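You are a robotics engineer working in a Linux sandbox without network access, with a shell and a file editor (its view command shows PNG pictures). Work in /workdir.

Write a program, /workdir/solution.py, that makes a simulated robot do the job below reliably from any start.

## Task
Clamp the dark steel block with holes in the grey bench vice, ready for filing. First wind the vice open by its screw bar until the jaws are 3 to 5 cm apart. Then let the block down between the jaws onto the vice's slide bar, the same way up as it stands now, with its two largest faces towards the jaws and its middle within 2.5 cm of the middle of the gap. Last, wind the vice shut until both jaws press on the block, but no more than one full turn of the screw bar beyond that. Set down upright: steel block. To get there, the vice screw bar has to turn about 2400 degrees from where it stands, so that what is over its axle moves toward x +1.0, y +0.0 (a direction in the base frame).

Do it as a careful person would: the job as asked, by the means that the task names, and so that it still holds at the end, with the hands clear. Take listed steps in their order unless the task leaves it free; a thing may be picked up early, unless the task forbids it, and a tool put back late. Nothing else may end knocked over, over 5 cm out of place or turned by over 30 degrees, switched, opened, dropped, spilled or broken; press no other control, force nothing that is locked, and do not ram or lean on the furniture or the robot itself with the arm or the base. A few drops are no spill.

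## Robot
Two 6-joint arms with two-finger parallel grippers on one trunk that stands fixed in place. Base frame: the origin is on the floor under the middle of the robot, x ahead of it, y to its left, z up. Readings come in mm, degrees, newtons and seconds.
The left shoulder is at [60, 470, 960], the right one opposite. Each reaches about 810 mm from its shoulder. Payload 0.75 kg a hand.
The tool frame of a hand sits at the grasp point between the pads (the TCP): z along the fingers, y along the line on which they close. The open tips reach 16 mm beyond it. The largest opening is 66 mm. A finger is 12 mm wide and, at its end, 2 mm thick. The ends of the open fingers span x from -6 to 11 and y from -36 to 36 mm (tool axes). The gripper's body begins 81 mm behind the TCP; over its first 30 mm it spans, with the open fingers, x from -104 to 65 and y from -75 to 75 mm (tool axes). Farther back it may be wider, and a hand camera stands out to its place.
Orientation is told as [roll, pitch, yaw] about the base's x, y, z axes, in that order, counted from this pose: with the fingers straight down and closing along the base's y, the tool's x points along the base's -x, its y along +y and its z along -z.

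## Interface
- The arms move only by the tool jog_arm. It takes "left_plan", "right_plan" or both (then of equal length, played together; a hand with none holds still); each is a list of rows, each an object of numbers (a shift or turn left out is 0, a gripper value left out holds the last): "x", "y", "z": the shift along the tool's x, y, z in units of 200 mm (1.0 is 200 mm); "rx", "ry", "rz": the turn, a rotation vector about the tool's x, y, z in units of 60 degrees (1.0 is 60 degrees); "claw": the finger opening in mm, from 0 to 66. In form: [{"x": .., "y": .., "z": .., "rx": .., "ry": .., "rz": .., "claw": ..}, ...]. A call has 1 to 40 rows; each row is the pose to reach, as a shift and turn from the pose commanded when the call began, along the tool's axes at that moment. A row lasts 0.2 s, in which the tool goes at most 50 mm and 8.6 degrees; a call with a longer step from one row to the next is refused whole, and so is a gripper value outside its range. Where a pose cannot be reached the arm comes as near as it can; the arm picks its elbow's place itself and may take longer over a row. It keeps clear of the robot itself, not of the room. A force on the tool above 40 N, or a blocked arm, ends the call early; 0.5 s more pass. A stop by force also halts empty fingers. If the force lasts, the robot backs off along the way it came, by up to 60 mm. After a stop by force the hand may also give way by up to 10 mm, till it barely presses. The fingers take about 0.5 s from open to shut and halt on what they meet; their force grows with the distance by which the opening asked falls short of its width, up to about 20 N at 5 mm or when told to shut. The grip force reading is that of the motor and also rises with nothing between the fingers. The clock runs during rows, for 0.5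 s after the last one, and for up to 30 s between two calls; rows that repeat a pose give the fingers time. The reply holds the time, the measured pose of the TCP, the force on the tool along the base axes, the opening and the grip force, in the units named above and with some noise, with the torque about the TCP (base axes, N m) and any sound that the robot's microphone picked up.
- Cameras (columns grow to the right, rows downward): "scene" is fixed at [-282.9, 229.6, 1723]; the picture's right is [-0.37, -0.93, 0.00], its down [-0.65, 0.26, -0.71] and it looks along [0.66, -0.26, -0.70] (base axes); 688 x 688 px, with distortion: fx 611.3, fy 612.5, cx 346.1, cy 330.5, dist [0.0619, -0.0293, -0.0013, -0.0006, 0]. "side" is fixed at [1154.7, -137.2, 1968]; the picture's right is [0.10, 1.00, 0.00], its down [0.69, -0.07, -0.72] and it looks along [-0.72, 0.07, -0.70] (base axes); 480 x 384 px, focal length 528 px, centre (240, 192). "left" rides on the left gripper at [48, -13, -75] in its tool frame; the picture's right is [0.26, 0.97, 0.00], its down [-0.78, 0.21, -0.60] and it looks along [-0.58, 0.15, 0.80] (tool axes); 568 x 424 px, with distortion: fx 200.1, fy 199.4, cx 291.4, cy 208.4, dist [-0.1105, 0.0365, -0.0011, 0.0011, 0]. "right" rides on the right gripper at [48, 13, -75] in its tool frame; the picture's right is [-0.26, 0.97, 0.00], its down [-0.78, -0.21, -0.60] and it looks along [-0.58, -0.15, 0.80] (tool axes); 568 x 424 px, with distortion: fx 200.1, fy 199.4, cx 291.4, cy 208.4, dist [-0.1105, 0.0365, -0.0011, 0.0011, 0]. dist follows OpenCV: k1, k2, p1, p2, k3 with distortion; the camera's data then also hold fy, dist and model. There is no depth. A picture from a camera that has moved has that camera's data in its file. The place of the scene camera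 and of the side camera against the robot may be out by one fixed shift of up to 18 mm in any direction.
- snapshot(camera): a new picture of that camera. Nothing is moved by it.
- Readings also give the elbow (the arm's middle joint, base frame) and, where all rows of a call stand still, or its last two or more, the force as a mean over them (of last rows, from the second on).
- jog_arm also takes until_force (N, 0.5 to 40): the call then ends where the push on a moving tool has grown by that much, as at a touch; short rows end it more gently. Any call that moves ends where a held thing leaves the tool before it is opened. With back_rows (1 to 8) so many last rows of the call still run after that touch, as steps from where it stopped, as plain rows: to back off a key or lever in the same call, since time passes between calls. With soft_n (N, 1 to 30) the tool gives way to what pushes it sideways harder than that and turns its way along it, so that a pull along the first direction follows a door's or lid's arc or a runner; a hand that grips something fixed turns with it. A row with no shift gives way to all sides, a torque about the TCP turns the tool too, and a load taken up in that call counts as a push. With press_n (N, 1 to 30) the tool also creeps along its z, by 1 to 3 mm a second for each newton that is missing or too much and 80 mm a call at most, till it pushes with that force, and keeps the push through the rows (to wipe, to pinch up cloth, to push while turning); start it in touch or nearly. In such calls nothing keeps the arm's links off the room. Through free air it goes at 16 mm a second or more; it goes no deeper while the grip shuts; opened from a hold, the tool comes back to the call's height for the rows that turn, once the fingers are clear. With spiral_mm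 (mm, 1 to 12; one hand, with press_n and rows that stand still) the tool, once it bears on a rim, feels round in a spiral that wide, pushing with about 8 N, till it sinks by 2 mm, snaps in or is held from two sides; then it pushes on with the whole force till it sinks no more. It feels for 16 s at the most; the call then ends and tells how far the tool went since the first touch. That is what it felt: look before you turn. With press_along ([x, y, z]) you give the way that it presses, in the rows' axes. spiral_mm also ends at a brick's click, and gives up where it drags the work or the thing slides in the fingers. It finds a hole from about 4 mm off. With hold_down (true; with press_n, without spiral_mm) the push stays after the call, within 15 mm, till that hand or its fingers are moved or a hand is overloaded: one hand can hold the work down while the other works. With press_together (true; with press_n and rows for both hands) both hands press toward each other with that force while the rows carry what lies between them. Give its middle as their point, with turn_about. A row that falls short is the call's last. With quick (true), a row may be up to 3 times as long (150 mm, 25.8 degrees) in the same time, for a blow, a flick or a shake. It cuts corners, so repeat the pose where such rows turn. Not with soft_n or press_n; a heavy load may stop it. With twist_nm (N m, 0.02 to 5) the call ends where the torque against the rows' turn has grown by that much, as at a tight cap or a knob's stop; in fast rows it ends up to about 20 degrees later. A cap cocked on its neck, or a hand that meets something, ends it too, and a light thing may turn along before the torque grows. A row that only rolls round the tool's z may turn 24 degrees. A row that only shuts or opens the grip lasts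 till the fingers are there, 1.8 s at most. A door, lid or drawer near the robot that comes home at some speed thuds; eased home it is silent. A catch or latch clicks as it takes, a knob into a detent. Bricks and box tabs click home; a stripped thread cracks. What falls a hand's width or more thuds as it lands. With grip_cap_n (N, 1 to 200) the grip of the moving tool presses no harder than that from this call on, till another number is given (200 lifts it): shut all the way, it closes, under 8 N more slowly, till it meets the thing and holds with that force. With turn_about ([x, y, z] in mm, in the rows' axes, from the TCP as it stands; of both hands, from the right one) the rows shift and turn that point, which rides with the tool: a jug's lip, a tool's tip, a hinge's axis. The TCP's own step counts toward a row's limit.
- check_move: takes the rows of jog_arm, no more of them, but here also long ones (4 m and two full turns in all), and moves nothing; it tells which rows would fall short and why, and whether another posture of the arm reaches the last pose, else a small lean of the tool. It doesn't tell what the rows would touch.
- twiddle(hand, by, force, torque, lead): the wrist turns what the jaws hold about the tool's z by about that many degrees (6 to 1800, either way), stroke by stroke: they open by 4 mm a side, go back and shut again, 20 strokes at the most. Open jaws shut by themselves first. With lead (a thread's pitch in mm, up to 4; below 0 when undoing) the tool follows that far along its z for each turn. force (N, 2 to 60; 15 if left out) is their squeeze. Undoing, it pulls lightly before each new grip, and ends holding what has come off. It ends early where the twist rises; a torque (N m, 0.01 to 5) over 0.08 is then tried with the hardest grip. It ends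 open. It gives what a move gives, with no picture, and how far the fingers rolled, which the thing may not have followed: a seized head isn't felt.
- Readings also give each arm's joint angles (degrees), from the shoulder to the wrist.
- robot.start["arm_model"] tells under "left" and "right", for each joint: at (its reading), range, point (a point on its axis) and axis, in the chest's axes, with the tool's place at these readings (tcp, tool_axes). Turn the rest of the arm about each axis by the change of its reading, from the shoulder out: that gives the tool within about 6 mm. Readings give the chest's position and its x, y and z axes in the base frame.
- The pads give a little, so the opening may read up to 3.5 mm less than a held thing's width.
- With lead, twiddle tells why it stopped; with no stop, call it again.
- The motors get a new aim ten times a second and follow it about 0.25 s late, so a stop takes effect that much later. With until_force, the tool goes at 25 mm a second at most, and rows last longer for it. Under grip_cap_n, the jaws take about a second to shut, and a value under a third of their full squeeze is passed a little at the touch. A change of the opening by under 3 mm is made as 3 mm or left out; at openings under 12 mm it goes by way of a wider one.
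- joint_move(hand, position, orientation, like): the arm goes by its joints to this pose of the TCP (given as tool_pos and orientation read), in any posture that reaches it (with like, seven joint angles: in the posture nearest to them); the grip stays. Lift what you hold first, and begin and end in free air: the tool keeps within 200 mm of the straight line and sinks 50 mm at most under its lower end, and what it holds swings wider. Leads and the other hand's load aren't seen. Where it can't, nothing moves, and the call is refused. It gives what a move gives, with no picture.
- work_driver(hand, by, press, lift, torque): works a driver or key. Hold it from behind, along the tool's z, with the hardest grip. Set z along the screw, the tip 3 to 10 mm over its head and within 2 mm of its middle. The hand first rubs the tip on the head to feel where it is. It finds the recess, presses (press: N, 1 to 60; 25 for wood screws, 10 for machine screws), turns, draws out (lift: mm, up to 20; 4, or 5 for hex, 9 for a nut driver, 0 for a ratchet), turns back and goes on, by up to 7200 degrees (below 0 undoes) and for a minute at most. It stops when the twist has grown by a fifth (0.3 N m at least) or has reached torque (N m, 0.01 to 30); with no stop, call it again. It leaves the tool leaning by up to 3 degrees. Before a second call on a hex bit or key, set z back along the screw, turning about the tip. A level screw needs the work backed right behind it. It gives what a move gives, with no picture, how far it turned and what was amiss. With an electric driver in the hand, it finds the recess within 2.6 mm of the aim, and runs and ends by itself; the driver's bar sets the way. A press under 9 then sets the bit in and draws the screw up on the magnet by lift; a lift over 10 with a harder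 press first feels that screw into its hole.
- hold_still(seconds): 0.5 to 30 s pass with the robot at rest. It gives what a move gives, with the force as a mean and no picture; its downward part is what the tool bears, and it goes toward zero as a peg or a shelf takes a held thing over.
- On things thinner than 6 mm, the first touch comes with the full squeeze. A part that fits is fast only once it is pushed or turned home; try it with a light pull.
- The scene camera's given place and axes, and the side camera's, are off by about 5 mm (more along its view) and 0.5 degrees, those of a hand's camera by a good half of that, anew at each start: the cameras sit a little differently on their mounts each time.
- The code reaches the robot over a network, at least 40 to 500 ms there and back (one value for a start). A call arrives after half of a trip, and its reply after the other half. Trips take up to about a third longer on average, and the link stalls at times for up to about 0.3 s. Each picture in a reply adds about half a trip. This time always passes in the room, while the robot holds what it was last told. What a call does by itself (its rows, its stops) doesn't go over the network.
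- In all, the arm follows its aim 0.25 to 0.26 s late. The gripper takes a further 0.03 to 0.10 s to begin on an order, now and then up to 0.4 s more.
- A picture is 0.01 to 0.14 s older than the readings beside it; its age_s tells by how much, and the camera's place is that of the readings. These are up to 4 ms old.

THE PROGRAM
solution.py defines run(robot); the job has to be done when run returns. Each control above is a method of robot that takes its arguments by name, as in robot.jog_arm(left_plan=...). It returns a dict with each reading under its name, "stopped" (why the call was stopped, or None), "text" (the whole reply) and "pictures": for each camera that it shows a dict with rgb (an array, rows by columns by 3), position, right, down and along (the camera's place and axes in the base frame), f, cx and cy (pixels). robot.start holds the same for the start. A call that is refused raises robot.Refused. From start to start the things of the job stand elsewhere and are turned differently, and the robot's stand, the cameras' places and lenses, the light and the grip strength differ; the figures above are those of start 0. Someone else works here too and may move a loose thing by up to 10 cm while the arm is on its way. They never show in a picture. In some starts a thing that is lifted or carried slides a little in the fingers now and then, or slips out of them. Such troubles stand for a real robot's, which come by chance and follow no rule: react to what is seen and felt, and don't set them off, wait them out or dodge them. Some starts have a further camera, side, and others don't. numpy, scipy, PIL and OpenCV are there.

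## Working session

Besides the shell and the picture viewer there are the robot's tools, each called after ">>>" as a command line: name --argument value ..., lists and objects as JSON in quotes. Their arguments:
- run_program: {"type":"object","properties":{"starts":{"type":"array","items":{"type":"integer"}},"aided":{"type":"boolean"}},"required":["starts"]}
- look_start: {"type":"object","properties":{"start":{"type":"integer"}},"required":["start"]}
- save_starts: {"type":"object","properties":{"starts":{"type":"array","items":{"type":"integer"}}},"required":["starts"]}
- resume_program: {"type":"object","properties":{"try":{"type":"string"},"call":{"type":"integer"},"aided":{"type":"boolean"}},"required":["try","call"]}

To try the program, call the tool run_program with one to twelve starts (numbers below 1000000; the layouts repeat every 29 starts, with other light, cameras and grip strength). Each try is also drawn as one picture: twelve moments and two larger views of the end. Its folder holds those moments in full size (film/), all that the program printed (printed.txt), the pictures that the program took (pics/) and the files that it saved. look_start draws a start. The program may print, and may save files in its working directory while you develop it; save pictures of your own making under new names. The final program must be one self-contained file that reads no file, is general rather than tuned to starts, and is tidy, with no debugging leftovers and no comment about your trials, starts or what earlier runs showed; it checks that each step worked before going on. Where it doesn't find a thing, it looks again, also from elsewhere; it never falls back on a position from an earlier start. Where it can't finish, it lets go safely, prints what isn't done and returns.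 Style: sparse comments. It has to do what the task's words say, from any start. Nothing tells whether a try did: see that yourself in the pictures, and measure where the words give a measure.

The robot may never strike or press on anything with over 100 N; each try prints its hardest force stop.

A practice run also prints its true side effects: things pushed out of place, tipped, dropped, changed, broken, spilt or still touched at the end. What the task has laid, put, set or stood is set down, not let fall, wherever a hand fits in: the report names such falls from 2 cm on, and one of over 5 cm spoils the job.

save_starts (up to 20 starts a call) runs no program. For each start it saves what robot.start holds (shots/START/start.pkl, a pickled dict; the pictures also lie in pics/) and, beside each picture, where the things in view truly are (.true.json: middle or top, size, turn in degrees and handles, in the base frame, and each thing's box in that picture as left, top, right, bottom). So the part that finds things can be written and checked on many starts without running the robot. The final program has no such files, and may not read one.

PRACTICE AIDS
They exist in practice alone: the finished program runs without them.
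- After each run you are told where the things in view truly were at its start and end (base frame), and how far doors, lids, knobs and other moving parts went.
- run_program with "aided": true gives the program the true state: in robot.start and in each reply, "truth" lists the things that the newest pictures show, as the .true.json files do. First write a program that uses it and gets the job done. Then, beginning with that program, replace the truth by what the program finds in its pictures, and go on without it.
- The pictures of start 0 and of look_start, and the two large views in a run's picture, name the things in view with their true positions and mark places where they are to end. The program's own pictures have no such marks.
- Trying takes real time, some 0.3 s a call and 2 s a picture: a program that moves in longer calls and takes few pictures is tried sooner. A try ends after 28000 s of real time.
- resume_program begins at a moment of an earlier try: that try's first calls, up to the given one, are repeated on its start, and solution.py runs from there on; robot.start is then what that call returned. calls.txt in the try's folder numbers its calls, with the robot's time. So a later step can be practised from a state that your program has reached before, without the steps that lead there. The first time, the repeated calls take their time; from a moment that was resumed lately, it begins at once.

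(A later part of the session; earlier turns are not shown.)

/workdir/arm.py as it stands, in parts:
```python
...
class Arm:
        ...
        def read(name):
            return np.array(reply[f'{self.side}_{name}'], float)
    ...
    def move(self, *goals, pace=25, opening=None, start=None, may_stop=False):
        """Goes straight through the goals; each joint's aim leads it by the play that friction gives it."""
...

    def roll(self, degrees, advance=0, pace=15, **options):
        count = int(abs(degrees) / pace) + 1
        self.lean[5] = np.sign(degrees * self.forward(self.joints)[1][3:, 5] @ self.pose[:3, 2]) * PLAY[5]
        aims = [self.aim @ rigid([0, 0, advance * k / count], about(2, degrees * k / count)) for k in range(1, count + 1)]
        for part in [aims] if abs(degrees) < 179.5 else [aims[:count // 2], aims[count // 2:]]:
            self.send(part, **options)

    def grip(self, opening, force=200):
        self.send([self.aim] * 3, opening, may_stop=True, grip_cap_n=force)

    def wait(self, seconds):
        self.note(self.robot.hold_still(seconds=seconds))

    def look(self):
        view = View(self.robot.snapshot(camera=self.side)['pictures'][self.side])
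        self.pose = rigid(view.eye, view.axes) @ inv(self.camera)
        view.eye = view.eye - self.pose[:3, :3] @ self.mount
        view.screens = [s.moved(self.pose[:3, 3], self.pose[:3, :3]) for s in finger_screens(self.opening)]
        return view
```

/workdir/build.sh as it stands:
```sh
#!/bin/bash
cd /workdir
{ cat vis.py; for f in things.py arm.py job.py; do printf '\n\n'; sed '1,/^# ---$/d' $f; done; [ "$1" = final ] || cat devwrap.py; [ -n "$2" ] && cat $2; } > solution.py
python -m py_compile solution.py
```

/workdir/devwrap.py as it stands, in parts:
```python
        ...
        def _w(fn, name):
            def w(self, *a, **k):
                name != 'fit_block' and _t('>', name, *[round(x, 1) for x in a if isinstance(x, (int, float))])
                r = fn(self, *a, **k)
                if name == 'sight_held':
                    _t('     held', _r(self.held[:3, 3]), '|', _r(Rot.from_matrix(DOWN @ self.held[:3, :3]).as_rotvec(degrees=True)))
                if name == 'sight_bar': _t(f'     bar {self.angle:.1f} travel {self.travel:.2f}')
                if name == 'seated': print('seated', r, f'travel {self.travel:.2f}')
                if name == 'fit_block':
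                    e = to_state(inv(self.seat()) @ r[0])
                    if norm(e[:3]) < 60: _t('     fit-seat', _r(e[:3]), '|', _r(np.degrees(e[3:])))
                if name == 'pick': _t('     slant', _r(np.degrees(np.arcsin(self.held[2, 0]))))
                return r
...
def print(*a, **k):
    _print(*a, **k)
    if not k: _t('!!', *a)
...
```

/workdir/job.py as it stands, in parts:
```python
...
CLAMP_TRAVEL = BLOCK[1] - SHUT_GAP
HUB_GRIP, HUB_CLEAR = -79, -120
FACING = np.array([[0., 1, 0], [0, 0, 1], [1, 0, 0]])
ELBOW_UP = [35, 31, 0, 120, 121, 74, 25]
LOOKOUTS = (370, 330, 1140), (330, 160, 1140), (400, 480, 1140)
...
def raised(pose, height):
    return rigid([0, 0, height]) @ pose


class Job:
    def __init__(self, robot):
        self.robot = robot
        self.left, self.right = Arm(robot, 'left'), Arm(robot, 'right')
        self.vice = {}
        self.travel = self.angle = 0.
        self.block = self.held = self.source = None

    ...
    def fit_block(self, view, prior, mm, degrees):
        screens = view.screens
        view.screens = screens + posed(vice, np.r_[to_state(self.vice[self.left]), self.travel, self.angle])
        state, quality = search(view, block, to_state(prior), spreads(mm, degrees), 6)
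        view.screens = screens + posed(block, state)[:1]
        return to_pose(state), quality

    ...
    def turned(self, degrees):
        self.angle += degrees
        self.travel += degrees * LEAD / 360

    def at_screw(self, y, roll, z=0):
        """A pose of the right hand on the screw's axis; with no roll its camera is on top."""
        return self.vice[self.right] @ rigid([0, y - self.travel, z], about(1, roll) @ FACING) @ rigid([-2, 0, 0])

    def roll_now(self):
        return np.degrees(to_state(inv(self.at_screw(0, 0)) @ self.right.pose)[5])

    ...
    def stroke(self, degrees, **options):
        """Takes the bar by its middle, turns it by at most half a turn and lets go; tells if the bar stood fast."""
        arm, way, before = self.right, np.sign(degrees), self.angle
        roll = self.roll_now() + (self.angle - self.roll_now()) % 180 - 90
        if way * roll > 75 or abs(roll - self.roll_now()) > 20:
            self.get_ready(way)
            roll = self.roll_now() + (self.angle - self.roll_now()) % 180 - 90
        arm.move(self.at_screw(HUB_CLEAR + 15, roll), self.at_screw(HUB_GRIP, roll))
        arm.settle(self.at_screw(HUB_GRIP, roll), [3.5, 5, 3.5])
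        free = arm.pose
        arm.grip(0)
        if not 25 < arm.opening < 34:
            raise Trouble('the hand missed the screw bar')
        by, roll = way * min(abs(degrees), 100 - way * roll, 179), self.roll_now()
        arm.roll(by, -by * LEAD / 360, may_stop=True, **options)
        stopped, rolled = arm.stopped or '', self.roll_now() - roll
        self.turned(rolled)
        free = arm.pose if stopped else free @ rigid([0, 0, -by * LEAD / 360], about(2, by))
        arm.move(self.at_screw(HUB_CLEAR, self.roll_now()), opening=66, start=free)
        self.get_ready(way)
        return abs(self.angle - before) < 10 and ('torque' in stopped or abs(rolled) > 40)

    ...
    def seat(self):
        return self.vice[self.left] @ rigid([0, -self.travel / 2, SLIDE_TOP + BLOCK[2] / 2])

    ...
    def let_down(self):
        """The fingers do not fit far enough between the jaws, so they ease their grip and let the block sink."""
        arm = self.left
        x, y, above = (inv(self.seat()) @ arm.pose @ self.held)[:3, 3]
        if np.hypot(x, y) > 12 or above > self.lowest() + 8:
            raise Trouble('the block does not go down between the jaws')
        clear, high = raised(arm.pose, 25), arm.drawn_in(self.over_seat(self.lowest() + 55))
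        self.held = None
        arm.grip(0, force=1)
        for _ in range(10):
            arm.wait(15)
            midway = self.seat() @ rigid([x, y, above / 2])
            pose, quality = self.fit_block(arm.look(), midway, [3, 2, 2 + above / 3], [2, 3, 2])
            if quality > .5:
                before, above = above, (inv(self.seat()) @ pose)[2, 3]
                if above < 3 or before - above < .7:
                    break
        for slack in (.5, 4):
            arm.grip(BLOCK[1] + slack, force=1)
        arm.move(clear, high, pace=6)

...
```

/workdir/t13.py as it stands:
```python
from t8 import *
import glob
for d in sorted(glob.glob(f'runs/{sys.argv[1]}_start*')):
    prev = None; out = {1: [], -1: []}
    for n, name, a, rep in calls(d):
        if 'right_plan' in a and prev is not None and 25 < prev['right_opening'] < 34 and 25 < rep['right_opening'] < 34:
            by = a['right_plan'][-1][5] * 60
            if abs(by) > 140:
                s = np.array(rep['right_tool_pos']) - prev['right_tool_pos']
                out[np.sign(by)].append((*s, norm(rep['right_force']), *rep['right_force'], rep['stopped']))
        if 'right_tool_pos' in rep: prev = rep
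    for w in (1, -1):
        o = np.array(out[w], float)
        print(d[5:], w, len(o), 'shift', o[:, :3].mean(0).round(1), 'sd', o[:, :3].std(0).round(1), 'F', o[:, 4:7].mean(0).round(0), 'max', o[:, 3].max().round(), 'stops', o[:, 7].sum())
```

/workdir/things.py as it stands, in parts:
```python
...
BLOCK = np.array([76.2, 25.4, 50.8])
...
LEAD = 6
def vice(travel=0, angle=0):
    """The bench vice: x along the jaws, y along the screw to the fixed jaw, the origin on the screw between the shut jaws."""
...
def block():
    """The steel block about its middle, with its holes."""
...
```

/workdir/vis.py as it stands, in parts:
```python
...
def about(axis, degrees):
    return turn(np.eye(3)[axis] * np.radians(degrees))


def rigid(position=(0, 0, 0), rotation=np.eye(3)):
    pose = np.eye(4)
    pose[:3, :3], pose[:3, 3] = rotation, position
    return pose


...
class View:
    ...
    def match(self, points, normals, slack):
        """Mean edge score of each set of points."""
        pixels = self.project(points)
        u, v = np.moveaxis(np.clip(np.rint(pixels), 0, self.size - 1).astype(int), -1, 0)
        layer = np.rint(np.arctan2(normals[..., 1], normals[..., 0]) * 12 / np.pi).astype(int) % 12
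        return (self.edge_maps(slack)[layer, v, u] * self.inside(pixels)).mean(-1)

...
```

```bash
cd /workdir && python - <<'EOF'
def sub(path, old, new):
    s = open(path).read()
    assert s.count(old) == 1, (path, old, s.count(old))
    open(path, 'w').write(s.replace(old, new))
sub('arm.py', '''    def roll(self, degrees, advance=0, pace=15, **options):
        count = int(abs(degrees) / pace) + 1
''', '''    def roll(self, degrees, centre=(0, 0, 0), lead=0, pace=15, **options):
        """Rolls the hand about a point of its frame, following a thread of that lead outwards."""
        count, centre = int(abs(degrees) / pace) + 1, rigid(centre)
''')
sub('arm.py', '''        aims = [self.aim @ rigid([0, 0, advance * k / count], about(2, degrees * k / count)) for k in range(1, count + 1)]
''', '''        aims = [self.aim @ centre @ rigid([0, 0, -lead * angle / 360], about(2, angle)) @ inv(centre)
                for angle in np.linspace(0, degrees, count + 1)[1:]]
''')
sub('job.py', '''HUB_GRIP, HUB_CLEAR = -79, -120
''', '''HUB_GRIP, HUB_CLEAR = -79, -120
PAD_MIDDLE = np.array([2, 0, 0])
''')
sub('job.py', '''        self.travel = self.angle = 0.
''', '''        self.travel = self.angle = self.hub_aside = 0.
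''')
sub('job.py', '''rigid([0, y - self.travel, z], about(1, roll) @ FACING) @ rigid([-2, 0, 0])''',
 '''rigid([self.hub_aside, y - self.travel, z], about(1, roll) @ FACING) @ rigid(-PAD_MIDDLE)''')
sub('job.py', '''        free = arm.pose
        arm.grip(0)
''', '''        free, aim = arm.pose, arm.aim
        arm.grip(0)
''')
sub('job.py', '''        arm.roll(by, -by * LEAD / 360, may_stop=True, **options)
        stopped, rolled = arm.stopped or '', self.roll_now() - roll
        self.turned(rolled)
        free = arm.pose if stopped else free @ rigid([0, 0, -by * LEAD / 360], about(2, by))
''', '''        arm.roll(by, PAD_MIDDLE, LEAD, may_stop=True, **options)
        stopped, rolled = arm.stopped or '', self.roll_now() - roll
        self.turned(rolled)
        if abs(rolled) > 110:
            # A hand that grips off the axis is dragged across it.
            dragged = inv(self.vice[arm]) @ (arm.pose - free) @ np.r_[PAD_MIDDLE, 1]
            self.hub_aside = np.clip(self.hub_aside + dragged[0] / 4, -5, 5)
        free = arm.pose if stopped else free @ inv(aim) @ arm.aim
''')
sub('job.py', '''        for _ in range(10):
            arm.wait(15)
            midway = self.seat() @ rigid([x, y, above / 2])
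            pose, quality = self.fit_block(arm.look(), midway, [3, 2, 2 + above / 3], [2, 3, 2])
            if quality > .5:
                before, above = above, (inv(self.seat()) @ pose)[2, 3]
                if above < 3 or before - above < .7:
                    break
''', '''        stalls = 0
        for _ in range(10):
            arm.wait(15)
            midway = self.seat() @ rigid([x, y, above / 2])
            pose, quality = self.fit_block(arm.look(), midway, [3, 2, 2 + above / 3], [2, 3, 2])
            before, above = above, (inv(self.seat()) @ pose)[2, 3] if quality > .5 else above
            stalls += before - above < .7
            if above < 3 or stalls == 3 or arm.opening < BLOCK[1] - 4:
                break
            if stalls == 1 and before - above < .7:
                # A finger that bears on a jaw squeezes the block.
                arm.move(raised(arm.pose, 3), may_stop=True)
''')
s = open('devwrap.py').read()
s = s.replace("travel {self.travel:.2f}')\n                if name == 'seated'", "travel {self.travel:.2f} aside {self.hub_aside:.1f}')\n                if name == 'seated'")
open('devwrap.py', 'w').write(s)
EOF
./build.sh; grep -n aside devwrap.py; grep -h 'held ' runs/01[389]_start*/trace.txt | head -0; for d in runs/01[389]_start*; do echo $d $(grep '     held ' $d/trace.txt | awk '{printf "%s/%s/%s ", $2,$4,$7}'); done
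```

```text
53:                if name == 'sight_bar': _t(f'     bar {self.angle:.1f} travel {self.travel:.2f} aside {self.hub_aside:.1f}')
runs/013_start16 3.8/16.1/29.9 4.0/15.0/30.3 3.9/15.3/30.4 4.0/15.0/30.4 4.0/15.0/30.4
runs/013_start19 2.2/11.0/26.9 2.1/11.0/26.7 2.1/11.6/27.0 2.1/11.1/26.7 2.2/10.9/26.7
runs/013_start2 3.6/15.9/19.8 7.8/25.7/20.2 7.8/25.7/20.0 7.8/25.5/20.0 7.8/25.2/20.0
runs/013_start20 4.3/12.2/0.5 5.1/11.6/1.5 4.4/11.8/0.5 4.4/12.0/0.5 5.0/11.4/1.4
runs/013_start5 6.2/14.0/4.0 6.4/13.6/4.2 6.2/13.8/4.0 6.4/13.6/4.2 6.4/13.8/4.3
runs/013_start7 5.0/14.2/1.8 5.0/14.3/1.8 5.5/13.9/2.6 5.3/14.0/2.3 6.1/13.7/3.6
runs/018_start19 8.2/22.4/29.0 8.1/22.3/28.9
runs/018_start30 5.5/15.0/4.5 5.5/14.8/4.6 5.6/14.8/4.8 5.6/14.8/4.8 5.6/14.9/4.8
runs/018_start32 6.2/14.4/0.0 6.2/14.5/-0.2 6.6/14.2/0.5 7.1/13.8/1.3 7.2/13.8/1.5
runs/018_start33 6.3/14.6/13.9 6.4/14.5/14.0 6.3/14.7/13.9 6.3/14.5/13.9 6.3/14.6/13.9
runs/018_start35 4.2/14.4/-0.7 4.9/13.9/0.3 4.9/13.9/0.3 5.1/13.7/0.7 5.3/13.6/0.8
runs/018_start37 4.3/13.9/4.8 4.5/13.7/5.0 4.6/13.7/5.1 4.6/13.7/5.1 4.6/13.7/5.1
runs/018_start38 4.8/15.2/-0.4 5.5/14.6/0.5 5.5/14.5/0.7 6.1/14.3/1.6 6.0/14.3/1.5
runs/018_start39 4.8/16.0/-0.1 5.6/15.3/0.7 5.6/15.3/0.8 6.3/14.9/1.9 5.8/15.2/1.2
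runs/018_start40 4.7/15.1/20.2 4.7/14.9/20.3 4.7/15.0/20.3 4.8/14.5/20.2 4.8/14.4/20.2
runs/018_start41 3.9/14.3/0.6 4.7/13.6/1.7 4.6/13.8/1.7 5.1/13.4/2.4 5.1/13.5/2.4
runs/018_start42 4.6/14.8/20.1 4.9/14.2/20.4 4.7/14.2/20.2 4.9/14.1/20.4 4.9/13.5/20.1
runs/018_start7 5.1/14.2/1.9 5.1/14.2/1.9 5.6/14.0/2.7 5.6/14.0/2.7 5.8/13.8/3.1
runs/019_start16 5.4/12.3/37.5 5.6/12.0/37.6 5.5/12.2/37.6 5.7/11.8/37.5 5.7/11.9/37.6
runs/019_start19 7.6/14.0/38.1 7.7/14.3/38.4 7.5/14.6/38.3 7.7/14.2/38.4 7.7/14.2/38.3
runs/019_start20 5.5/13.9/2.6 5.8/16.8/1.8 5.8/16.9/1.8 6.3/16.6/2.9 6.6/16.3/3.4
runs/019_start25 4.0/11.4/31.6 4.2/11.5/31.8 3.8/12.1/31.7 4.1/12.0/32.0 4.3/11.6/31.9
runs/019_start28 4.5/15.6/-0.1 4.6/15.6/-0.1 4.5/15.7/-0.2 4.9/15.4/0.5 4.9/15.5/0.5
runs/019_start41 5.7/14.5/14.3 5.7/14.4/14.3 5.7/14.3/14.3 5.7/14.4/14.3 5.7/14.1/14.2
runs/019_start43 3.6/14.2/11.8 3.7/13.8/11.9 3.7/14.1/12.0 3.7/13.7/11.8 3.7/13.8/11.8
runs/019_start44 4.0/15.1/-1.1 5.0/14.3/0.2 4.8/14.4/0.1 5.4/13.9/0.9 5.4/14.0/1.0
runs/019_start45 5.3/14.2/37.2 5.3/14.6/37.4 5.2/14.6/37.3 5.4/14.3/37.4 5.6/13.9/37.3
runs/019_start48 8.4/15.9/37.7 8.4/16.5/38.1 8.4/16.2/37.9 8.4/16.2/37.9 8.5/16.2/38.0
runs/019_start49 5.2/15.3/1.4 5.7/14.8/1.8 5.8/14.6/2.1 6.2/14.3/2.6 5.7/14.8/1.9
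runs/019_start7 5.5/14.3/14.6 5.5/14.0/14.6 5.5/14.2/14.6 5.5/14.0/14.6 5.5/13.9/14.5
```

>>> run_program --starts '[16,44,45,50,51,52,53,54,55,56,57,58]' --aided true

```text
start 16: the program ran to its end; ended at 484 s after 243 calls; force stops 0; side effects: none; picture: runs/020_start16/film.png
truly, at the start (base frame, mm): vice screw bar middle [450.0, -27.0, 926.0], turned to -0.0 degrees (shut 0.0, open 200.0); steel setup block middle [487.0, 331.0, 905.0], turned 0.0 degrees; vice jaw middle [450.0, 48.0, 950.0], slid to -0.0 (shut 0.0, open 80.0)
truly, at the end (base frame, mm): vice screw bar middle [450.0, -50.0, 926.0], turned to 1372.6 degrees (shut 0.0, open 200.0); steel setup block middle [452.0, 34.0, 967.0], turned 0.0 degrees; vice jaw middle [450.0, 25.0, 950.0], slid to 22.9 (shut 0.0, open 80.0)
truly, parts that move: vice screw bar turns from 0 (shut) to 200 (open) degrees: -0 at the start, -0 to 2759.4 on the way, 1372.6 at the end; vice jaw slides from 0 (shut) to 80 (open) mm: -0 at the start, -0 to 46 on the way, 22.9 at the end; drill chuck turns from 0 (shut) to 360 (open) degrees: 0 at the start, 0 to 0 on the way, 0 at the end; left machine bench drawer slides from 0 (shut) to 425 (open) mm: 0 at the start, 0 to 0 on the way, 0 at the end
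seated True travel 45.99
seated True travel 22.89
The block is clamped in the vice.
real 549 cpu 80

start 44: the program ran to its end; ended at 528 s after 239 calls; force stops 0; side effects: none; picture: runs/020_start44/film.png
truly, at the start (base frame, mm): vice screw bar middle [350.0, 23.0, 926.0], turned to -0.0 degrees (shut 0.0, open 200.0); steel setup block middle [425.0, 371.0, 905.0], turned 0.0 degrees; vice jaw middle [350.0, 98.0, 950.0], slid to -0.0 (shut 0.0, open 80.0); wood scrap middle [513.0, 557.0, 893.0], turned -120.0 degrees; scrap tin middle [530.0, 548.0, 910.0], turned -90.0 degrees; wood scrap middle [547.0, 558.0, 893.0], turned 120.0 degrees
truly, at the end (base frame, mm): vice screw bar middle [350.0, 0.0, 926.0], turned to 1372.0 degrees (shut 0.0, open 200.0); steel setup block middle [352.0, 84.0, 967.0], turned 0.0 degrees; vice jaw middle [350.0, 75.0, 950.0], slid to 22.9 (shut 0.0, open 80.0)
truly, parts that move: vice screw bar turns from 0 (shut) to 200 (open) degrees: -0 at the start, -0 to 2759 on the way, 1372 at the end; vice jaw slides from 0 (shut) to 80 (open) mm: -0 at the start, -0 to 46 on the way, 22.9 at the end; drill chuck turns from 0 (shut) to 360 (open) degrees: 0 at the start, 0 to 0 on the way, 0 at the end; drill quill slides from 0 (shut) to 54 (open) mm: -0 at the start, -0 to -0 on the way, -0 at the end; left machine bench drawer slides from 0 (shut) to 425 (open) mm: 0 at the start, 0 to 0 on the way, 0 at the end
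seated True travel 45.98
seated True travel 22.87
The block is clamped in the vice.
real 588 cpu 82

start 45: the program ran to its end; ended at 530 s after 237 calls; force stops 0; side effects: none; picture: runs/020_start45/film.png
truly, at the start (base frame, mm): vice screw bar middle [450.0, -27.0, 926.0], turned to -0.0 degrees (shut 0.0, open 200.0); steel setup block middle [487.0, 331.0, 905.0], turned 0.0 degrees; vice jaw middle [450.0, 48.0, 950.0], slid to -0.0 (shut 0.0, open 80.0)
truly, at the end (base frame, mm): vice screw bar middle [450.0, -50.0, 926.0], turned to 1370.1 degrees (shut 0.0, open 200.0); steel setup block middle [451.0, 34.0, 967.0], turned 0.0 degrees; vice jaw middle [450.0, 25.0, 950.0], slid to 22.8 (shut 0.0, open 80.0)
truly, parts that move: vice screw bar turns from 0 (shut) to 200 (open) degrees: -0 at the start, -0 to 2759.2 on the way, 1370.1 at the end; vice jaw slides from 0 (shut) to 80 (open) mm: -0 at the start, -0 to 46 on the way, 22.8 at the end; drill chuck turns from 0 (shut) to 360 (open) degrees: 0 at the start, 0 to 0 on the way, 0 at the end; drill quill slides from 0 (shut) to 54 (open) mm: -0 at the start, -0 to -0 on the way, -0 at the end; left machine bench drawer slides from 0 (shut) to 425 (open) mm: 0 at the start, 0 to 0 on the way, 0 at the end
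seated True travel 45.98
seated True travel 22.84
The block is clamped in the vice.
real 571 cpu 82

start 50: the program ran to its end; ended at 440 s after 232 calls; force stops 0; side effects: none; picture: runs/020_start50/film.png
truly, at the start (base frame, mm): vice screw bar middle [400.0, -27.0, 926.0], turned to -0.0 degrees (shut 0.0, open 200.0); steel setup block middle [458.0, 376.0, 905.0], turned 0.0 degrees; vice jaw middle [400.0, 48.0, 950.0], slid to -0.0 (shut 0.0, open 80.0)
truly, at the end (base frame, mm): vice screw bar middle [400.0, -50.0, 926.0], turned to 1372.2 degrees (shut 0.0, open 200.0); steel setup block middle [401.0, 34.0, 967.0], turned 0.0 degrees; vice jaw middle [400.0, 25.0, 950.0], slid to 22.9 (shut 0.0, open 80.0)
truly, parts that move: vice screw bar turns from 0 (shut) to 200 (open) degrees: -0 at the start, -0 to 2758.8 on the way, 1372.2 at the end; vice jaw slides from 0 (shut) to 80 (open) mm: -0 at the start, -0 to 46 on the way, 22.9 at the end; drill chuck turns from 0 (shut) to 360 (open) degrees: 0 at the start, 0 to 0 on the way, 0 at the end; drill quill slides from 0 (shut) to 54 (open) mm: -0 at the start, -0 to -0 on the way, -0 at the end; left machine bench drawer slides from 0 (shut) to 425 (open) mm: 0 at the start, 0 to 0 on the way, 0 at the end
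seated True travel 45.98
seated True travel 22.88
The block is clamped in the vice.
real 521 cpu 77

start 51: the program ran to its end; ended at 459 s after 231 calls; force stops 0; side effects: none; picture: runs/020_start51/film.png
truly, at the start (base frame, mm): vice screw bar middle [400.0, -27.0, 926.0], turned to -0.0 degrees (shut 0.0, open 200.0); steel setup block middle [473.0, 265.0, 905.0], turned 0.0 degrees; vice jaw middle [400.0, 47.0, 950.0], slid to -0.0 (shut 0.0, open 80.0)
truly, at the end (base frame, mm): vice screw bar middle [400.0, -50.0, 926.0], turned to 1370.4 degrees (shut 0.0, open 200.0); steel setup block middle [402.0, 34.0, 967.0], turned 0.0 degrees; vice jaw middle [400.0, 25.0, 950.0], slid to 22.8 (shut 0.0, open 80.0)
truly, parts that move: vice screw bar turns from 0 (shut) to 200 (open) degrees: -0 at the start, -0 to 2758.7 on the way, 1370.4 at the end; vice jaw slides from 0 (shut) to 80 (open) mm: -0 at the start, -0 to 46 on the way, 22.8 at the end; drill chuck turns from 0 (shut) to 360 (open) degrees: 0 at the start, 0 to 0 on the way, 0 at the end; drill quill slides from 0 (shut) to 54 (open) mm: -0 at the start, -0 to -0 on the way, -0 at the end; drill press switch turns from -25 (shut) to 25 (open) degrees: -25 at the start, -25 to -25 on the way, -25 at the end; left machine bench drawer slides from 0 (shut) to 425 (open) mm: 0 at the start, 0 to 0 on the way, 0 at the end
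seated True travel 45.98
seated True travel 22.84
The block is clamped in the vice.
real 572 cpu 91

start 52: the program ran to its end; ended at 453 s after 235 calls; force stops 0; side effects: none; picture: runs/020_start52/film.png
truly, at the start (base frame, mm): vice screw bar middle [400.0, 73.0, 926.0], turned to -0.0 degrees (shut 0.0, open 200.0); steel setup block middle [477.0, 338.0, 905.0], turned 0.0 degrees; vice jaw middle [400.0, 148.0, 950.0], slid to -0.0 (shut 0.0, open 80.0)
truly, at the end (base frame, mm): vice screw bar middle [400.0, 50.0, 926.0], turned to 1369.9 degrees (shut 0.0, open 200.0); steel setup block middle [402.0, 134.0, 967.0], turned 0.0 degrees; vice jaw middle [400.0, 125.0, 950.0], slid to 22.8 (shut 0.0, open 80.0)
truly, parts that move: vice screw bar turns from 0 (shut) to 200 (open) degrees: -0 at the start, -0 to 2758.5 on the way, 1369.9 at the end; vice jaw slides from 0 (shut) to 80 (open) mm: -0 at the start, -0 to 46 on the way, 22.8 at the end; drill chuck turns from 0 (shut) to 360 (open) degrees: 0 at the start, 0 to 0 on the way, 0 at the end; drill press switch turns from -25 (shut) to 25 (open) degrees: -25 at the start, -25 to -25 on the way, -25 at the end; left machine bench drawer slides from 0 (shut) to 425 (open) mm: 0 at the start, 0 to 0 on the way, 0 at the end
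seated True travel 45.97
seated True travel 22.83
The block is clamped in the vice.
real 544 cpu 81

start 53: the program ran to its end; ended at 454 s after 234 calls; force stops 0; side effects: none; picture: runs/020_start53/film.png
truly, at the start (base frame, mm): vice screw bar middle [400.0, 73.0, 926.0], turned to -0.0 degrees (shut 0.0, open 200.0); steel setup block middle [476.0, 337.0, 905.0], turned 0.0 degrees; vice jaw middle [400.0, 148.0, 950.0], slid to -0.0 (shut 0.0, open 80.0)
truly, at the end (base frame, mm): vice screw bar middle [400.0, 50.0, 926.0], turned to 1372.0 degrees (shut 0.0, open 200.0); steel setup block middle [399.0, 134.0, 967.0], turned 0.0 degrees; vice jaw middle [400.0, 125.0, 950.0], slid to 22.9 (shut 0.0, open 80.0)
truly, parts that move: vice screw bar turns from 0 (shut) to 200 (open) degrees: -0 at the start, -0 to 2758.7 on the way, 1372 at the end; vice jaw slides from 0 (shut) to 80 (open) mm: -0 at the start, -0 to 46 on the way, 22.9 at the end; drill chuck turns from 0 (shut) to 360 (open) degrees: 0 at the start, 0 to 0 on the way, 0 at the end; left machine bench drawer slides from 0 (shut) to 425 (open) mm: 0 at the start, 0 to 0 on the way, 0 at the end
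seated True travel 45.98
seated True travel 22.88
The block is clamped in the vice.
real 546 cpu 81

start 54: the program ran to its end; ended at 477 s after 241 calls; force stops 0; side effects: none; picture: runs/020_start54/film.png
truly, at the start (base frame, mm): vice screw bar middle [400.0, -27.0, 926.0], turned to -0.0 degrees (shut 0.0, open 200.0); steel setup block middle [421.0, 219.0, 905.0], turned 0.0 degrees; vice jaw middle [400.0, 48.0, 950.0], slid to -0.0 (shut 0.0, open 80.0)
truly, at the end (base frame, mm): vice screw bar middle [400.0, -50.0, 926.0], turned to 1372.0 degrees (shut 0.0, open 200.0); steel setup block middle [402.0, 34.0, 967.0], turned 0.0 degrees; vice jaw middle [400.0, 25.0, 950.0], slid to 22.9 (shut 0.0, open 80.0)
truly, parts that move: vice screw bar turns from 0 (shut) to 200 (open) degrees: -0 at the start, -0 to 2758.6 on the way, 1372 at the end; vice jaw slides from 0 (shut) to 80 (open) mm: -0 at the start, -0 to 46 on the way, 22.9 at the end; drill chuck turns from 0 (shut) to 360 (open) degrees: 0 at the start, 0 to 0 on the way, 0 at the end; left machine bench drawer slides from 0 (shut) to 425 (open) mm: 0 at the start, 0 to 0 on the way, 0 at the end
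seated True travel 45.98
seated True travel 22.86
The block is clamped in the vice.
real 557 cpu 84

start 55: the program ran to its end; ended at 547 s after 231 calls; force stops 0; side effects: none; picture: runs/020_start55/film.png
truly, at the start (base frame, mm): vice screw bar middle [450.0, 23.0, 926.0], turned to -0.0 degrees (shut 0.0, open 200.0); steel setup block middle [467.0, 409.0, 905.0], turned 0.0 degrees; vice jaw middle [450.0, 98.0, 950.0], slid to -0.0 (shut 0.0, open 80.0)
truly, at the end (base frame, mm): vice screw bar middle [450.0, 0.0, 926.0], turned to 1372.2 degrees (shut 0.0, open 200.0); steel setup block middle [448.0, 84.0, 967.0], turned 0.0 degrees; vice jaw middle [450.0, 75.0, 950.0], slid to 22.9 (shut 0.0, open 80.0)
truly, parts that move: vice screw bar turns from 0 (shut) to 200 (open) degrees: -0 at the start, -0 to 2759.3 on the way, 1372.2 at the end; vice jaw slides from 0 (shut) to 80 (open) mm: -0 at the start, -0 to 46 on the way, 22.9 at the end; left machine bench drawer slides from 0 (shut) to 425 (open) mm: 0 at the start, 0 to 0 on the way, 0 at the end
seated True travel 45.99
seated True travel 22.88
The block is clamped in the vice.
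real 592 cpu 82

start 56: the program ran to its end; ended at 460 s after 233 calls; force stops 0; side effects: none; picture: runs/020_start56/film.png
truly, at the start (base frame, mm): vice screw bar middle [400.0, 23.0, 926.0], turned to -0.0 degrees (shut 0.0, open 200.0); steel setup block middle [472.0, 364.0, 905.0], turned 0.0 degrees; vice jaw middle [400.0, 98.0, 950.0], slid to -0.0 (shut 0.0, open 80.0)
truly, at the end (base frame, mm): vice screw bar middle [400.0, 0.0, 926.0], turned to 1371.0 degrees (shut 0.0, open 200.0); steel setup block middle [401.0, 84.0, 967.0], turned 0.0 degrees; vice jaw middle [400.0, 75.0, 950.0], slid to 22.9 (shut 0.0, open 80.0)
truly, parts that move: vice screw bar turns from 0 (shut) to 200 (open) degrees: -0 at the start, -0 to 2759.2 on the way, 1371 at the end; vice jaw slides from 0 (shut) to 80 (open) mm: -0 at the start, -0 to 46 on the way, 22.9 at the end; drill chuck turns from 0 (shut) to 360 (open) degrees: 0 at the start, 0 to 0 on the way, 0 at the end; drill quill slides from 0 (shut) to 54 (open) mm: -0 at the start, -0 to -0 on the way, -0 at the end; drill press switch turns from -25 (shut) to 25 (open) degrees: -25 at the start, -25 to -25 on the way, -25 at the end; left machine bench drawer slides from 0 (shut) to 425 (open) mm: 0 at the start, 0 to 0 on the way, 0 at the end
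seated True travel 45.98
seated True travel 22.86
The block is clamped in the vice.
real 562 cpu 87

start 57: the program ran to its end; ended at 449 s after 234 calls; force stops 0; side effects: none; picture: runs/020_start57/film.png
truly, at the start (base frame, mm): vice screw bar middle [350.0, 23.0, 926.0], turned to -0.0 degrees (shut 0.0, open 200.0); steel setup block middle [393.0, 273.0, 905.0], turned 0.0 degrees; vice jaw middle [350.0, 98.0, 950.0], slid to -0.0 (shut 0.0, open 80.0)
truly, at the end (base frame, mm): vice screw bar middle [350.0, 0.0, 926.0], turned to 1370.1 degrees (shut 0.0, open 200.0); steel setup block middle [350.0, 84.0, 967.0], turned 0.0 degrees; vice jaw middle [350.0, 75.0, 950.0], slid to 22.8 (shut 0.0, open 80.0)
truly, parts that move: vice screw bar turns from 0 (shut) to 200 (open) degrees: -0 at the start, -0 to 2759.6 on the way, 1370.1 at the end; vice jaw slides from 0 (shut) to 80 (open) mm: -0 at the start, -0 to 46 on the way, 22.8 at the end; drill chuck turns from 0 (shut) to 360 (open) degrees: 0 at the start, 0 to 0 on the way, 0 at the end; left machine bench drawer slides from 0 (shut) to 425 (open) mm: 0 at the start, 0 to 0 on the way, 0 at the end
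seated True travel 45.99
seated True travel 22.83
The block is clamped in the vice.
real 543 cpu 80

start 58: the program ran to its end; ended at 440 s after 235 calls; force stops 0; side effects: none; picture: runs/020_start58/film.png
truly, at the start (base frame, mm): vice screw bar middle [350.0, 23.0, 926.0], turned to -0.0 degrees (shut 0.0, open 200.0); steel setup block middle [397.0, 337.0, 905.0], turned 0.0 degrees; vice jaw middle [350.0, 98.0, 950.0], slid to -0.0 (shut 0.0, open 80.0); scrap tin middle [530.0, 548.0, 910.0], turned -90.0 degrees
truly, at the end (base frame, mm): vice screw bar middle [350.0, 0.0, 926.0], turned to 1371.7 degrees (shut 0.0, open 200.0); steel setup block middle [349.0, 84.0, 967.0], turned 0.0 degrees; vice jaw middle [350.0, 75.0, 950.0], slid to 22.9 (shut 0.0, open 80.0)
truly, parts that move: vice screw bar turns from 0 (shut) to 200 (open) degrees: -0 at the start, -0 to 2758.8 on the way, 1371.7 at the end; vice jaw slides from 0 (shut) to 80 (open) mm: -0 at the start, -0 to 46 on the way, 22.9 at the end; drill chuck turns from 0 (shut) to 360 (open) degrees: 0 at the start, 0 to 0 on the way, 0 at the end; drill quill slides from 0 (shut) to 54 (open) mm: -0 at the start, -0 to -0 on the way, -0 at the end; drill press switch turns from -25 (shut) to 25 (open) degrees: -25 at the start, -25 to -25 on the way, -25 at the end; left machine bench drawer slides from 0 (shut) to 425 (open) mm: 0 at the start, 0 to 0 on the way, 0 at the end
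seated True travel 45.98
seated True travel 22.87
The block is clamped in the vice.
real 521 cpu 79
```

```bash
cd /workdir && python t13.py 020; cat > t14.py <<'EOF'
import sys, re, glob, numpy as np
for d in sorted(glob.glob(f'runs/{sys.argv[1]}_start*')):
    ctx = None; Q = {}; F = {'l': 0, 'r': 0}; let = []; step = None; aside = None; hold = 0; T = []
    L = open(d + '/trace.txt').read().splitlines()
    for i, l in enumerate(L):
        if l.startswith('> '):
            w = l.split()[1]
            if w in ('find', 'sight_gap', 'sight_bar', 'sight_block', 'sight_held', 'seated'): ctx = w
            if w in ('open_vice', 'pick', 'carry', 'let_down', 'clamp', 'seated'): step = w
        m = re.match(r'  fit\d+ (\S+) q=([\d.]+)', l)
        if m and ctx:
            key = (ctx + ':' + m[1][:4]) if step != 'let_down' else 'let'
            if ctx == 'find':
                key = 'find:' + step[:4]; Q[key] = [max(Q.get(key, [0])[0], float(m[2]))]
            else: Q.setdefault(key, []).append(float(m[2]))
        m = re.match(r'\d+ \w+ ([lr]) .*\| F (\S+) (\S+) (\S+) \|.*\| o (\S+)', l)
        if m: F[m[1]] = max(F[m[1]], np.linalg.norm([float(x) for x in m.groups()[1:4]]))
        if m and step == 'let_down' and ('hold' in l or 'left the' in l): let.append('o' + m[5] + ('!' if 'left the' in l else ''))
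        if step == 'let_down' and 'fit-seat' in l: let.append(l.split()[3])
        if 'aside' in l: aside = l.split()[-1]
        if 'Trouble' in l: T.append(l)
    print(d[9:], ' '.join(f'{k.replace("sight_", "")} {min(v):.2f}' for k, v in Q.items()), '| F', round(F['l']), round(F['r']), '| aside', aside, '| let', *let, *T)
EOF
python t14.py 020; python t14.py 019
```

```text
020_start16 1 15 shift [-6.  -2.2 -0.9] sd [2.3 0.4 0.8] F [-1. -6.  2.] max 20.0 stops 0.0
020_start16 -1 7 shift [3.6 2.8 0.2] sd [2.  0.3 0.4] F [-10.  -5.   6.] max 19.0 stops 0.0
020_start44 1 15 shift [-5.8 -1.2 -1.3] sd [2.5 1.1 1.1] F [ -1. -10.   1.] max 15.0 stops 0.0
020_start44 -1 7 shift [ 3.8  2.8 -0. ] sd [1.6 0.4 0.4] F [-9. -9.  3.] max 20.0 stops 0.0
020_start45 1 15 shift [-6.1 -1.5 -1.4] sd [2.3 1.2 1.1] F [ 1. -6.  1.] max 10.0 stops 0.0
020_start45 -1 7 shift [ 4.   2.7 -0.2] sd [1.7 0.3 0.7] F [-11.  -6.   3.] max 23.0 stops 0.0
020_start50 1 15 shift [-5.1 -2.5 -1. ] sd [1.5 0.2 1. ] F [-0. -6.  2.] max 13.0 stops 0.0
020_start50 -1 7 shift [ 3.5  2.9 -0.2] sd [2.  0.2 0.5] F [-8. -6.  4.] max 15.0 stops 0.0
020_start51 1 15 shift [-3.3 -2.5 -0.7] sd [2.6 0.3 0.9] F [ 2. -3.  2.] max 11.0 stops 0.0
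020_start51 -1 7 shift [ 2.5  2.9 -0.3] sd [2.  0.2 0.4] F [-9. -9.  6.] max 21.0 stops 0.0
020_start52 1 15 shift [-4.7 -2.1 -0.8] sd [1.7 0.3 0.7] F [ 1. -6.  1.] max 16.0 stops 0.0
020_start52 -1 7 shift [ 2.9  2.9 -0.2] sd [0.7 0.2 0.3] F [-11. -11.   4.] max 20.0 stops 0.0
020_start53 1 15 shift [-4.4 -2.3 -0.9] sd [1.5 0.3 1. ] F [ 1. -5.  1.] max 23.0 stops 0.0
020_start53 -1 7 shift [ 4.1  2.9 -0.3] sd [1.5 0.2 0.4] F [-11. -12.   4.] max 25.0 stops 0.0
020_start54 1 15 shift [-3.9 -2.6 -0.3] sd [1.8 0.3 0.6] F [ 3. -2.  3.] max 17.0 stops 0.0
020_start54 -1 7 shift [ 3.4  2.9 -0.4] sd [2.  0.5 0.6] F [-7. -5.  5.] max 19.0 stops 0.0
020_start55 1 15 shift [-4.9 -2.4 -0.8] sd [1.8 0.2 0.8] F [ 3. -3.  1.] max 13.0 stops 0.0
020_start55 -1 7 shift [ 4.   3.1 -0.1] sd [1.2 0.2 0.3] F [-12. -10.   4.] max 22.0 stops 0.0
020_start56 1 15 shift [-5.  -2.2 -0.9] sd [1.9 0.3 0.8] F [-0. -8.  2.] max 16.0 stops 0.0
020_start56 -1 7 shift [ 3.4  3.  -0.2] sd [2.3 0.1 0.6] F [-11. -10.   5.] max 21.0 stops 0.0
020_start57 1 15 shift [-4.4 -2.4 -0.8] sd [2.2 0.2 1. ] F [-0. -9.  2.] max 15.0 stops 0.0
020_start57 -1 7 shift [ 3.2  3.  -0.2] sd [1.2 0.2 0.4] F [ -9. -10.   5.] max 21.0 stops 0.0
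020_start58 1 15 shift [-5.6 -1.8 -1. ] sd [2.5 0.7 0.8] F [ -1. -10.   2.] max 21.0 stops 0.0
020_start58 -1 7 shift [ 3.5  2.7 -0. ] sd [2.9 0.4 0.3] F [-8. -7.  4.] max 19.0 stops 0.0
start16 find:open 0.66 gap:vice 0.65 bar:vice 0.42 find:pick 0.86 block:bloc 0.65 held:bloc 0.68 held:vice 0.56 let 0.70 gap:bloc 0.76 | F 30 21 | aside -5.0 | let o0.0 -1.0
start44 find:open 0.65 gap:vice 0.62 bar:vice 0.44 find:pick 0.73 block:bloc 0.81 held:bloc 0.70 held:vice 0.57 let 0.78 gap:bloc 0.74 | F 29 21 | aside -4.9 | let o25.3 -0.9
start45 find:open 0.68 gap:vice 0.52 bar:vice 0.40 find:pick 0.79 block:bloc 0.58 held:bloc 0.63 held:vice 0.57 let 0.67 gap:bloc 0.67 | F 30 23 | aside -3.8 | let o7.4! o0.0 -0.5
start50 find:open 0.65 gap:vice 0.63 bar:vice 0.44 find:pick 0.82 block:bloc 0.67 held:bloc 0.70 held:vice 0.57 let 0.76 gap:bloc 0.72 | F 29 18 | aside -1.4 | let o6.9! o0.0 -2.3
start51 find:open 0.59 gap:vice 0.67 bar:vice 0.47 find:pick 0.80 block:bloc 0.64 held:bloc 0.62 held:vice 0.62 let 0.64 gap:bloc 0.71 | F 34 22 | aside 1.8 | let o25.4 -0.6
start52 find:open 0.64 gap:vice 0.63 bar:vice 0.45 find:pick 0.83 block:bloc 0.76 held:bloc 0.67 held:vice 0.57 let 0.83 gap:bloc 0.85 | F 30 22 | aside -2.2 | let o0.0 -2.0
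start53 find:open 0.73 gap:vice 0.62 bar:vice 0.47 find:pick 0.79 block:bloc 0.76 held:bloc 0.70 held:vice 0.59 let 0.81 gap:bloc 0.80 | F 32 24 | aside 0.9 | let o25.4 -1.6
start54 find:open 0.62 gap:vice 0.65 bar:vice 0.40 find:pick 0.76 block:bloc 0.68 held:bloc 0.63 held:vice 0.58 let 0.67 gap:bloc 0.76 | F 30 20 | aside 2.1 | let o25.3 -0.3
start55 find:open 0.68 gap:vice 0.55 bar:vice 0.43 find:pick 0.73 block:bloc 0.70 held:bloc 0.64 held:vice 0.60 let 0.72 gap:bloc 0.74 | F 32 21 | aside -1.0 | let o25.5 -1.5
start56 find:open 0.68 gap:vice 0.63 bar:vice 0.38 find:pick 0.81 block:bloc 0.74 held:bloc 0.64 held:vice 0.59 let 0.75 gap:bloc 0.74 | F 32 21 | aside -1.6 | let o25.5 -1.3
start57 find:open 0.70 gap:vice 0.58 bar:vice 0.43 find:pick 0.84 block:bloc 0.76 held:bloc 0.72 held:vice 0.59 let 0.83 gap:bloc 0.81 | F 34 21 | aside -0.4 | let o25.5 -1.1
start58 find:open 0.68 gap:vice 0.59 bar:vice 0.40 find:pick 0.90 block:bloc 0.79 held:bloc 0.71 held:vice 0.57 let 0.92 gap:bloc 0.73 | F 30 21 | aside -4.2 | let o0.0 -1.2
start16 find:open 0.66 gap:vice 0.65 bar:vice 0.47 find:pick 0.85 block:bloc 0.65 held:bloc 0.65 held:vice 0.63 let 0.74 gap:bloc 0.76 | F 32 32 | aside None | let o0.0 -1.9
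start19 find:open 0.70 gap:vice 0.69 bar:vice 0.47 find:pick 0.67 block:bloc 0.63 held:bloc 0.65 held:vice 0.63 let 0.67 gap:bloc 0.68 | F 34 26 | aside None | let o0.0 -1.3
start20 find:open 0.68 gap:vice 0.59 bar:vice 0.42 find:pick 0.77 block:bloc 0.77 held:bloc 0.62 held:vice 0.51 let 0.81 gap:bloc 0.70 | F 26 23 | aside None | let o0.0 -0.3
start25 find:open 0.67 gap:vice 0.59 bar:vice 0.39 find:pick 0.84 block:bloc 0.69 held:bloc 0.66 held:vice 0.56 let 0.74 gap:bloc 0.75 | F 33 18 | aside None | let o12.0! o0.0 -1.4
start28 find:open 0.69 gap:vice 0.60 bar:vice 0.42 find:pick 0.75 block:bloc 0.80 held:bloc 0.76 held:vice 0.54 let 0.82 gap:bloc 0.82 | F 33 22 | aside None | let o25.5 -1.1
start41 find:open 0.62 gap:vice 0.52 bar:vice 0.41 find:pick 0.83 block:bloc 0.73 held:bloc 0.62 held:vice 0.60 let 0.71 gap:bloc 0.80 | F 32 23 | aside None | let o25.4 2.3
start43 find:open 0.65 gap:vice 0.62 bar:vice 0.45 find:pick 0.82 block:bloc 0.73 held:bloc 0.61 held:vice 0.55 let 0.80 gap:bloc 0.72 | F 25 22 | aside None | let o0.0 -1.4
start44 find:open 0.65 gap:vice 0.62 bar:vice 0.44 find:pick 0.72 block:bloc 0.77 held:bloc 0.68 held:vice 0.56 let 0.73 gap:bloc 0.76 | F 29 26 | aside None | let o25.3 22.8
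start45 find:open 0.68 gap:vice 0.50 bar:vice 0.42 find:pick 0.80 block:bloc 0.59 held:bloc 0.63 held:vice 0.56 let 0.65 gap:bloc 0.67 | F 30 22 | aside None | let o25.3 -0.4
start48 find:open 0.67 gap:vice 0.53 bar:vice 0.40 find:pick 0.82 block:bloc 0.67 held:bloc 0.67 held:vice 0.60 let 0.66 gap:bloc 0.74 | F 34 22 | aside None | let o15.5! o0.0 -1.1
start49 find:open 0.64 gap:vice 0.68 bar:vice 0.41 find:pick 0.71 block:bloc 0.79 held:bloc 0.62 held:vice 0.54 let 0.74 gap:bloc 0.72 | F 29 22 | aside None | let o25.4 -0.6
start7 find:open 0.67 gap:vice 0.58 bar:vice 0.40 find:pick 0.82 block:bloc 0.68 held:bloc 0.57 held:vice 0.57 let 0.70 gap:bloc 0.74 | F 32 20 | aside None | let o25.5 2.2
```

```bash
cd /workdir && cat x6.py; echo ----; cat x5.py; echo; grep -n -B3 -A3 '> load_vice' runs/020_start57/trace.txt | cut -c1-200; sed -n 125,135p runs/020_start57/calls.txt | cut -c1-200
```

```text
def _run(robot):
    P = robot.start.setdefault('pictures', {})
    for c in ('left', 'right', 'scene'):
        if c not in P: P[c] = robot.snapshot(camera=c)['pictures'][c]
    job = Job(robot); job.travel = 22.9; job.angle = 1372.; arm = job.left
    job.find_vice(); job.sight_gap()
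    def at(x, z): return job.seat() @ rigid([x, 0, z], about(1, -14) @ DOWN)
    arm.move(arm.drawn_in(at(-62, 85)), opening=0); job.sight_vice(arm, 8, 2)
    arm.move(at(-58, 60)); job.sight_vice(arm, 4, 2); arm.settle(at(-58, 60), 2)
    arm.move(at(-58, 34), pace=6); job.sight_vice(arm, 4, 2); arm.settle(at(-58, 34), 2)
    for x in range(9):
        arm.send([arm.aim @ rigid(arm.aim[:3, :3].T @ [6, 0, 0])] * 3, may_stop=True)
        r = robot.snapshot(camera='left')
        print(x, (inv(job.seat()) @ arm.pose)[:3, 3].round(1), arm.stopped, [(t['centre'], t['tilt'], t['yaw']) for t in r['truth'] if 'block' in t['name']])
        if arm.stopped: break
    arm.move(raised(rigid([-15, 0, 0]) @ arm.pose, 40), may_stop=True)
    for k in range(3):
        r = robot.hold_still(seconds=30); r = robot.snapshot(camera='left'); print([(t['name'], t.get('now')) for t in r['truth']])
----
def _run(robot):
    L, R = Arm(robot, 'left'), Arm(robot, 'right')
    R.swing(rigid([300, -70, 1140], FACING), ELBOW_UP)
    out = []
    for yaw in (0, 45, 90):
        L.move(rigid([300, 110, 1090], about(2, yaw) @ DOWN), opening=46)
        r = robot.snapshot(camera='right')
        out.append((L.pose, r['pictures']['right']))
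    R.move(rigid([300, -70, 1060], FACING))
    for yaw in (90, 0):
        L.move(rigid([300, 110, 1090], about(2, yaw) @ DOWN), opening=46)
        r = robot.snapshot(camera='right')
        out.append((L.pose, r['pictures']['right']))
    pickle.dump(out, open('g.pkl', 'wb'))

269-     miss(tool) -0.5 -1.0 -0.1 | -0.2 -0.2 0.3
270-127 snap left [('vice screw', 2759.6), ('steel setu', ([393.0, 273.0, 905.0], 0.0, 0)), ('vice jaw', 46.0)]
271-  fit026 vice q=0.80 at 338.7 91.4 921.7 | -2.0 2.8 1.1 | 45.9 2759.2  d -0.9 0.7 -3.4 | 0.1 0.0 -0.1 | -0.1 -0.2
272:> load_vice
273-> pick
274-> find 901.1 4 0.6
275-128 snap scene [('vice screw', 2759.6), ('steel setu', ([393.0, 273.0, 905.0], 0.0, 0)), ('vice jaw', 46.0)]
125 236.0 s snapshot
126 238.8 s jog_arm
127 238.9 s snapshot
128 240.3 s snapshot
129 251.0 s jog_arm
130 251.1 s snapshot
131 253.7 s jog_arm
132 253.8 s snapshot
133 255.8 s jog_arm
134 255.9 s snapshot
135 257.6 s jog_arm
```

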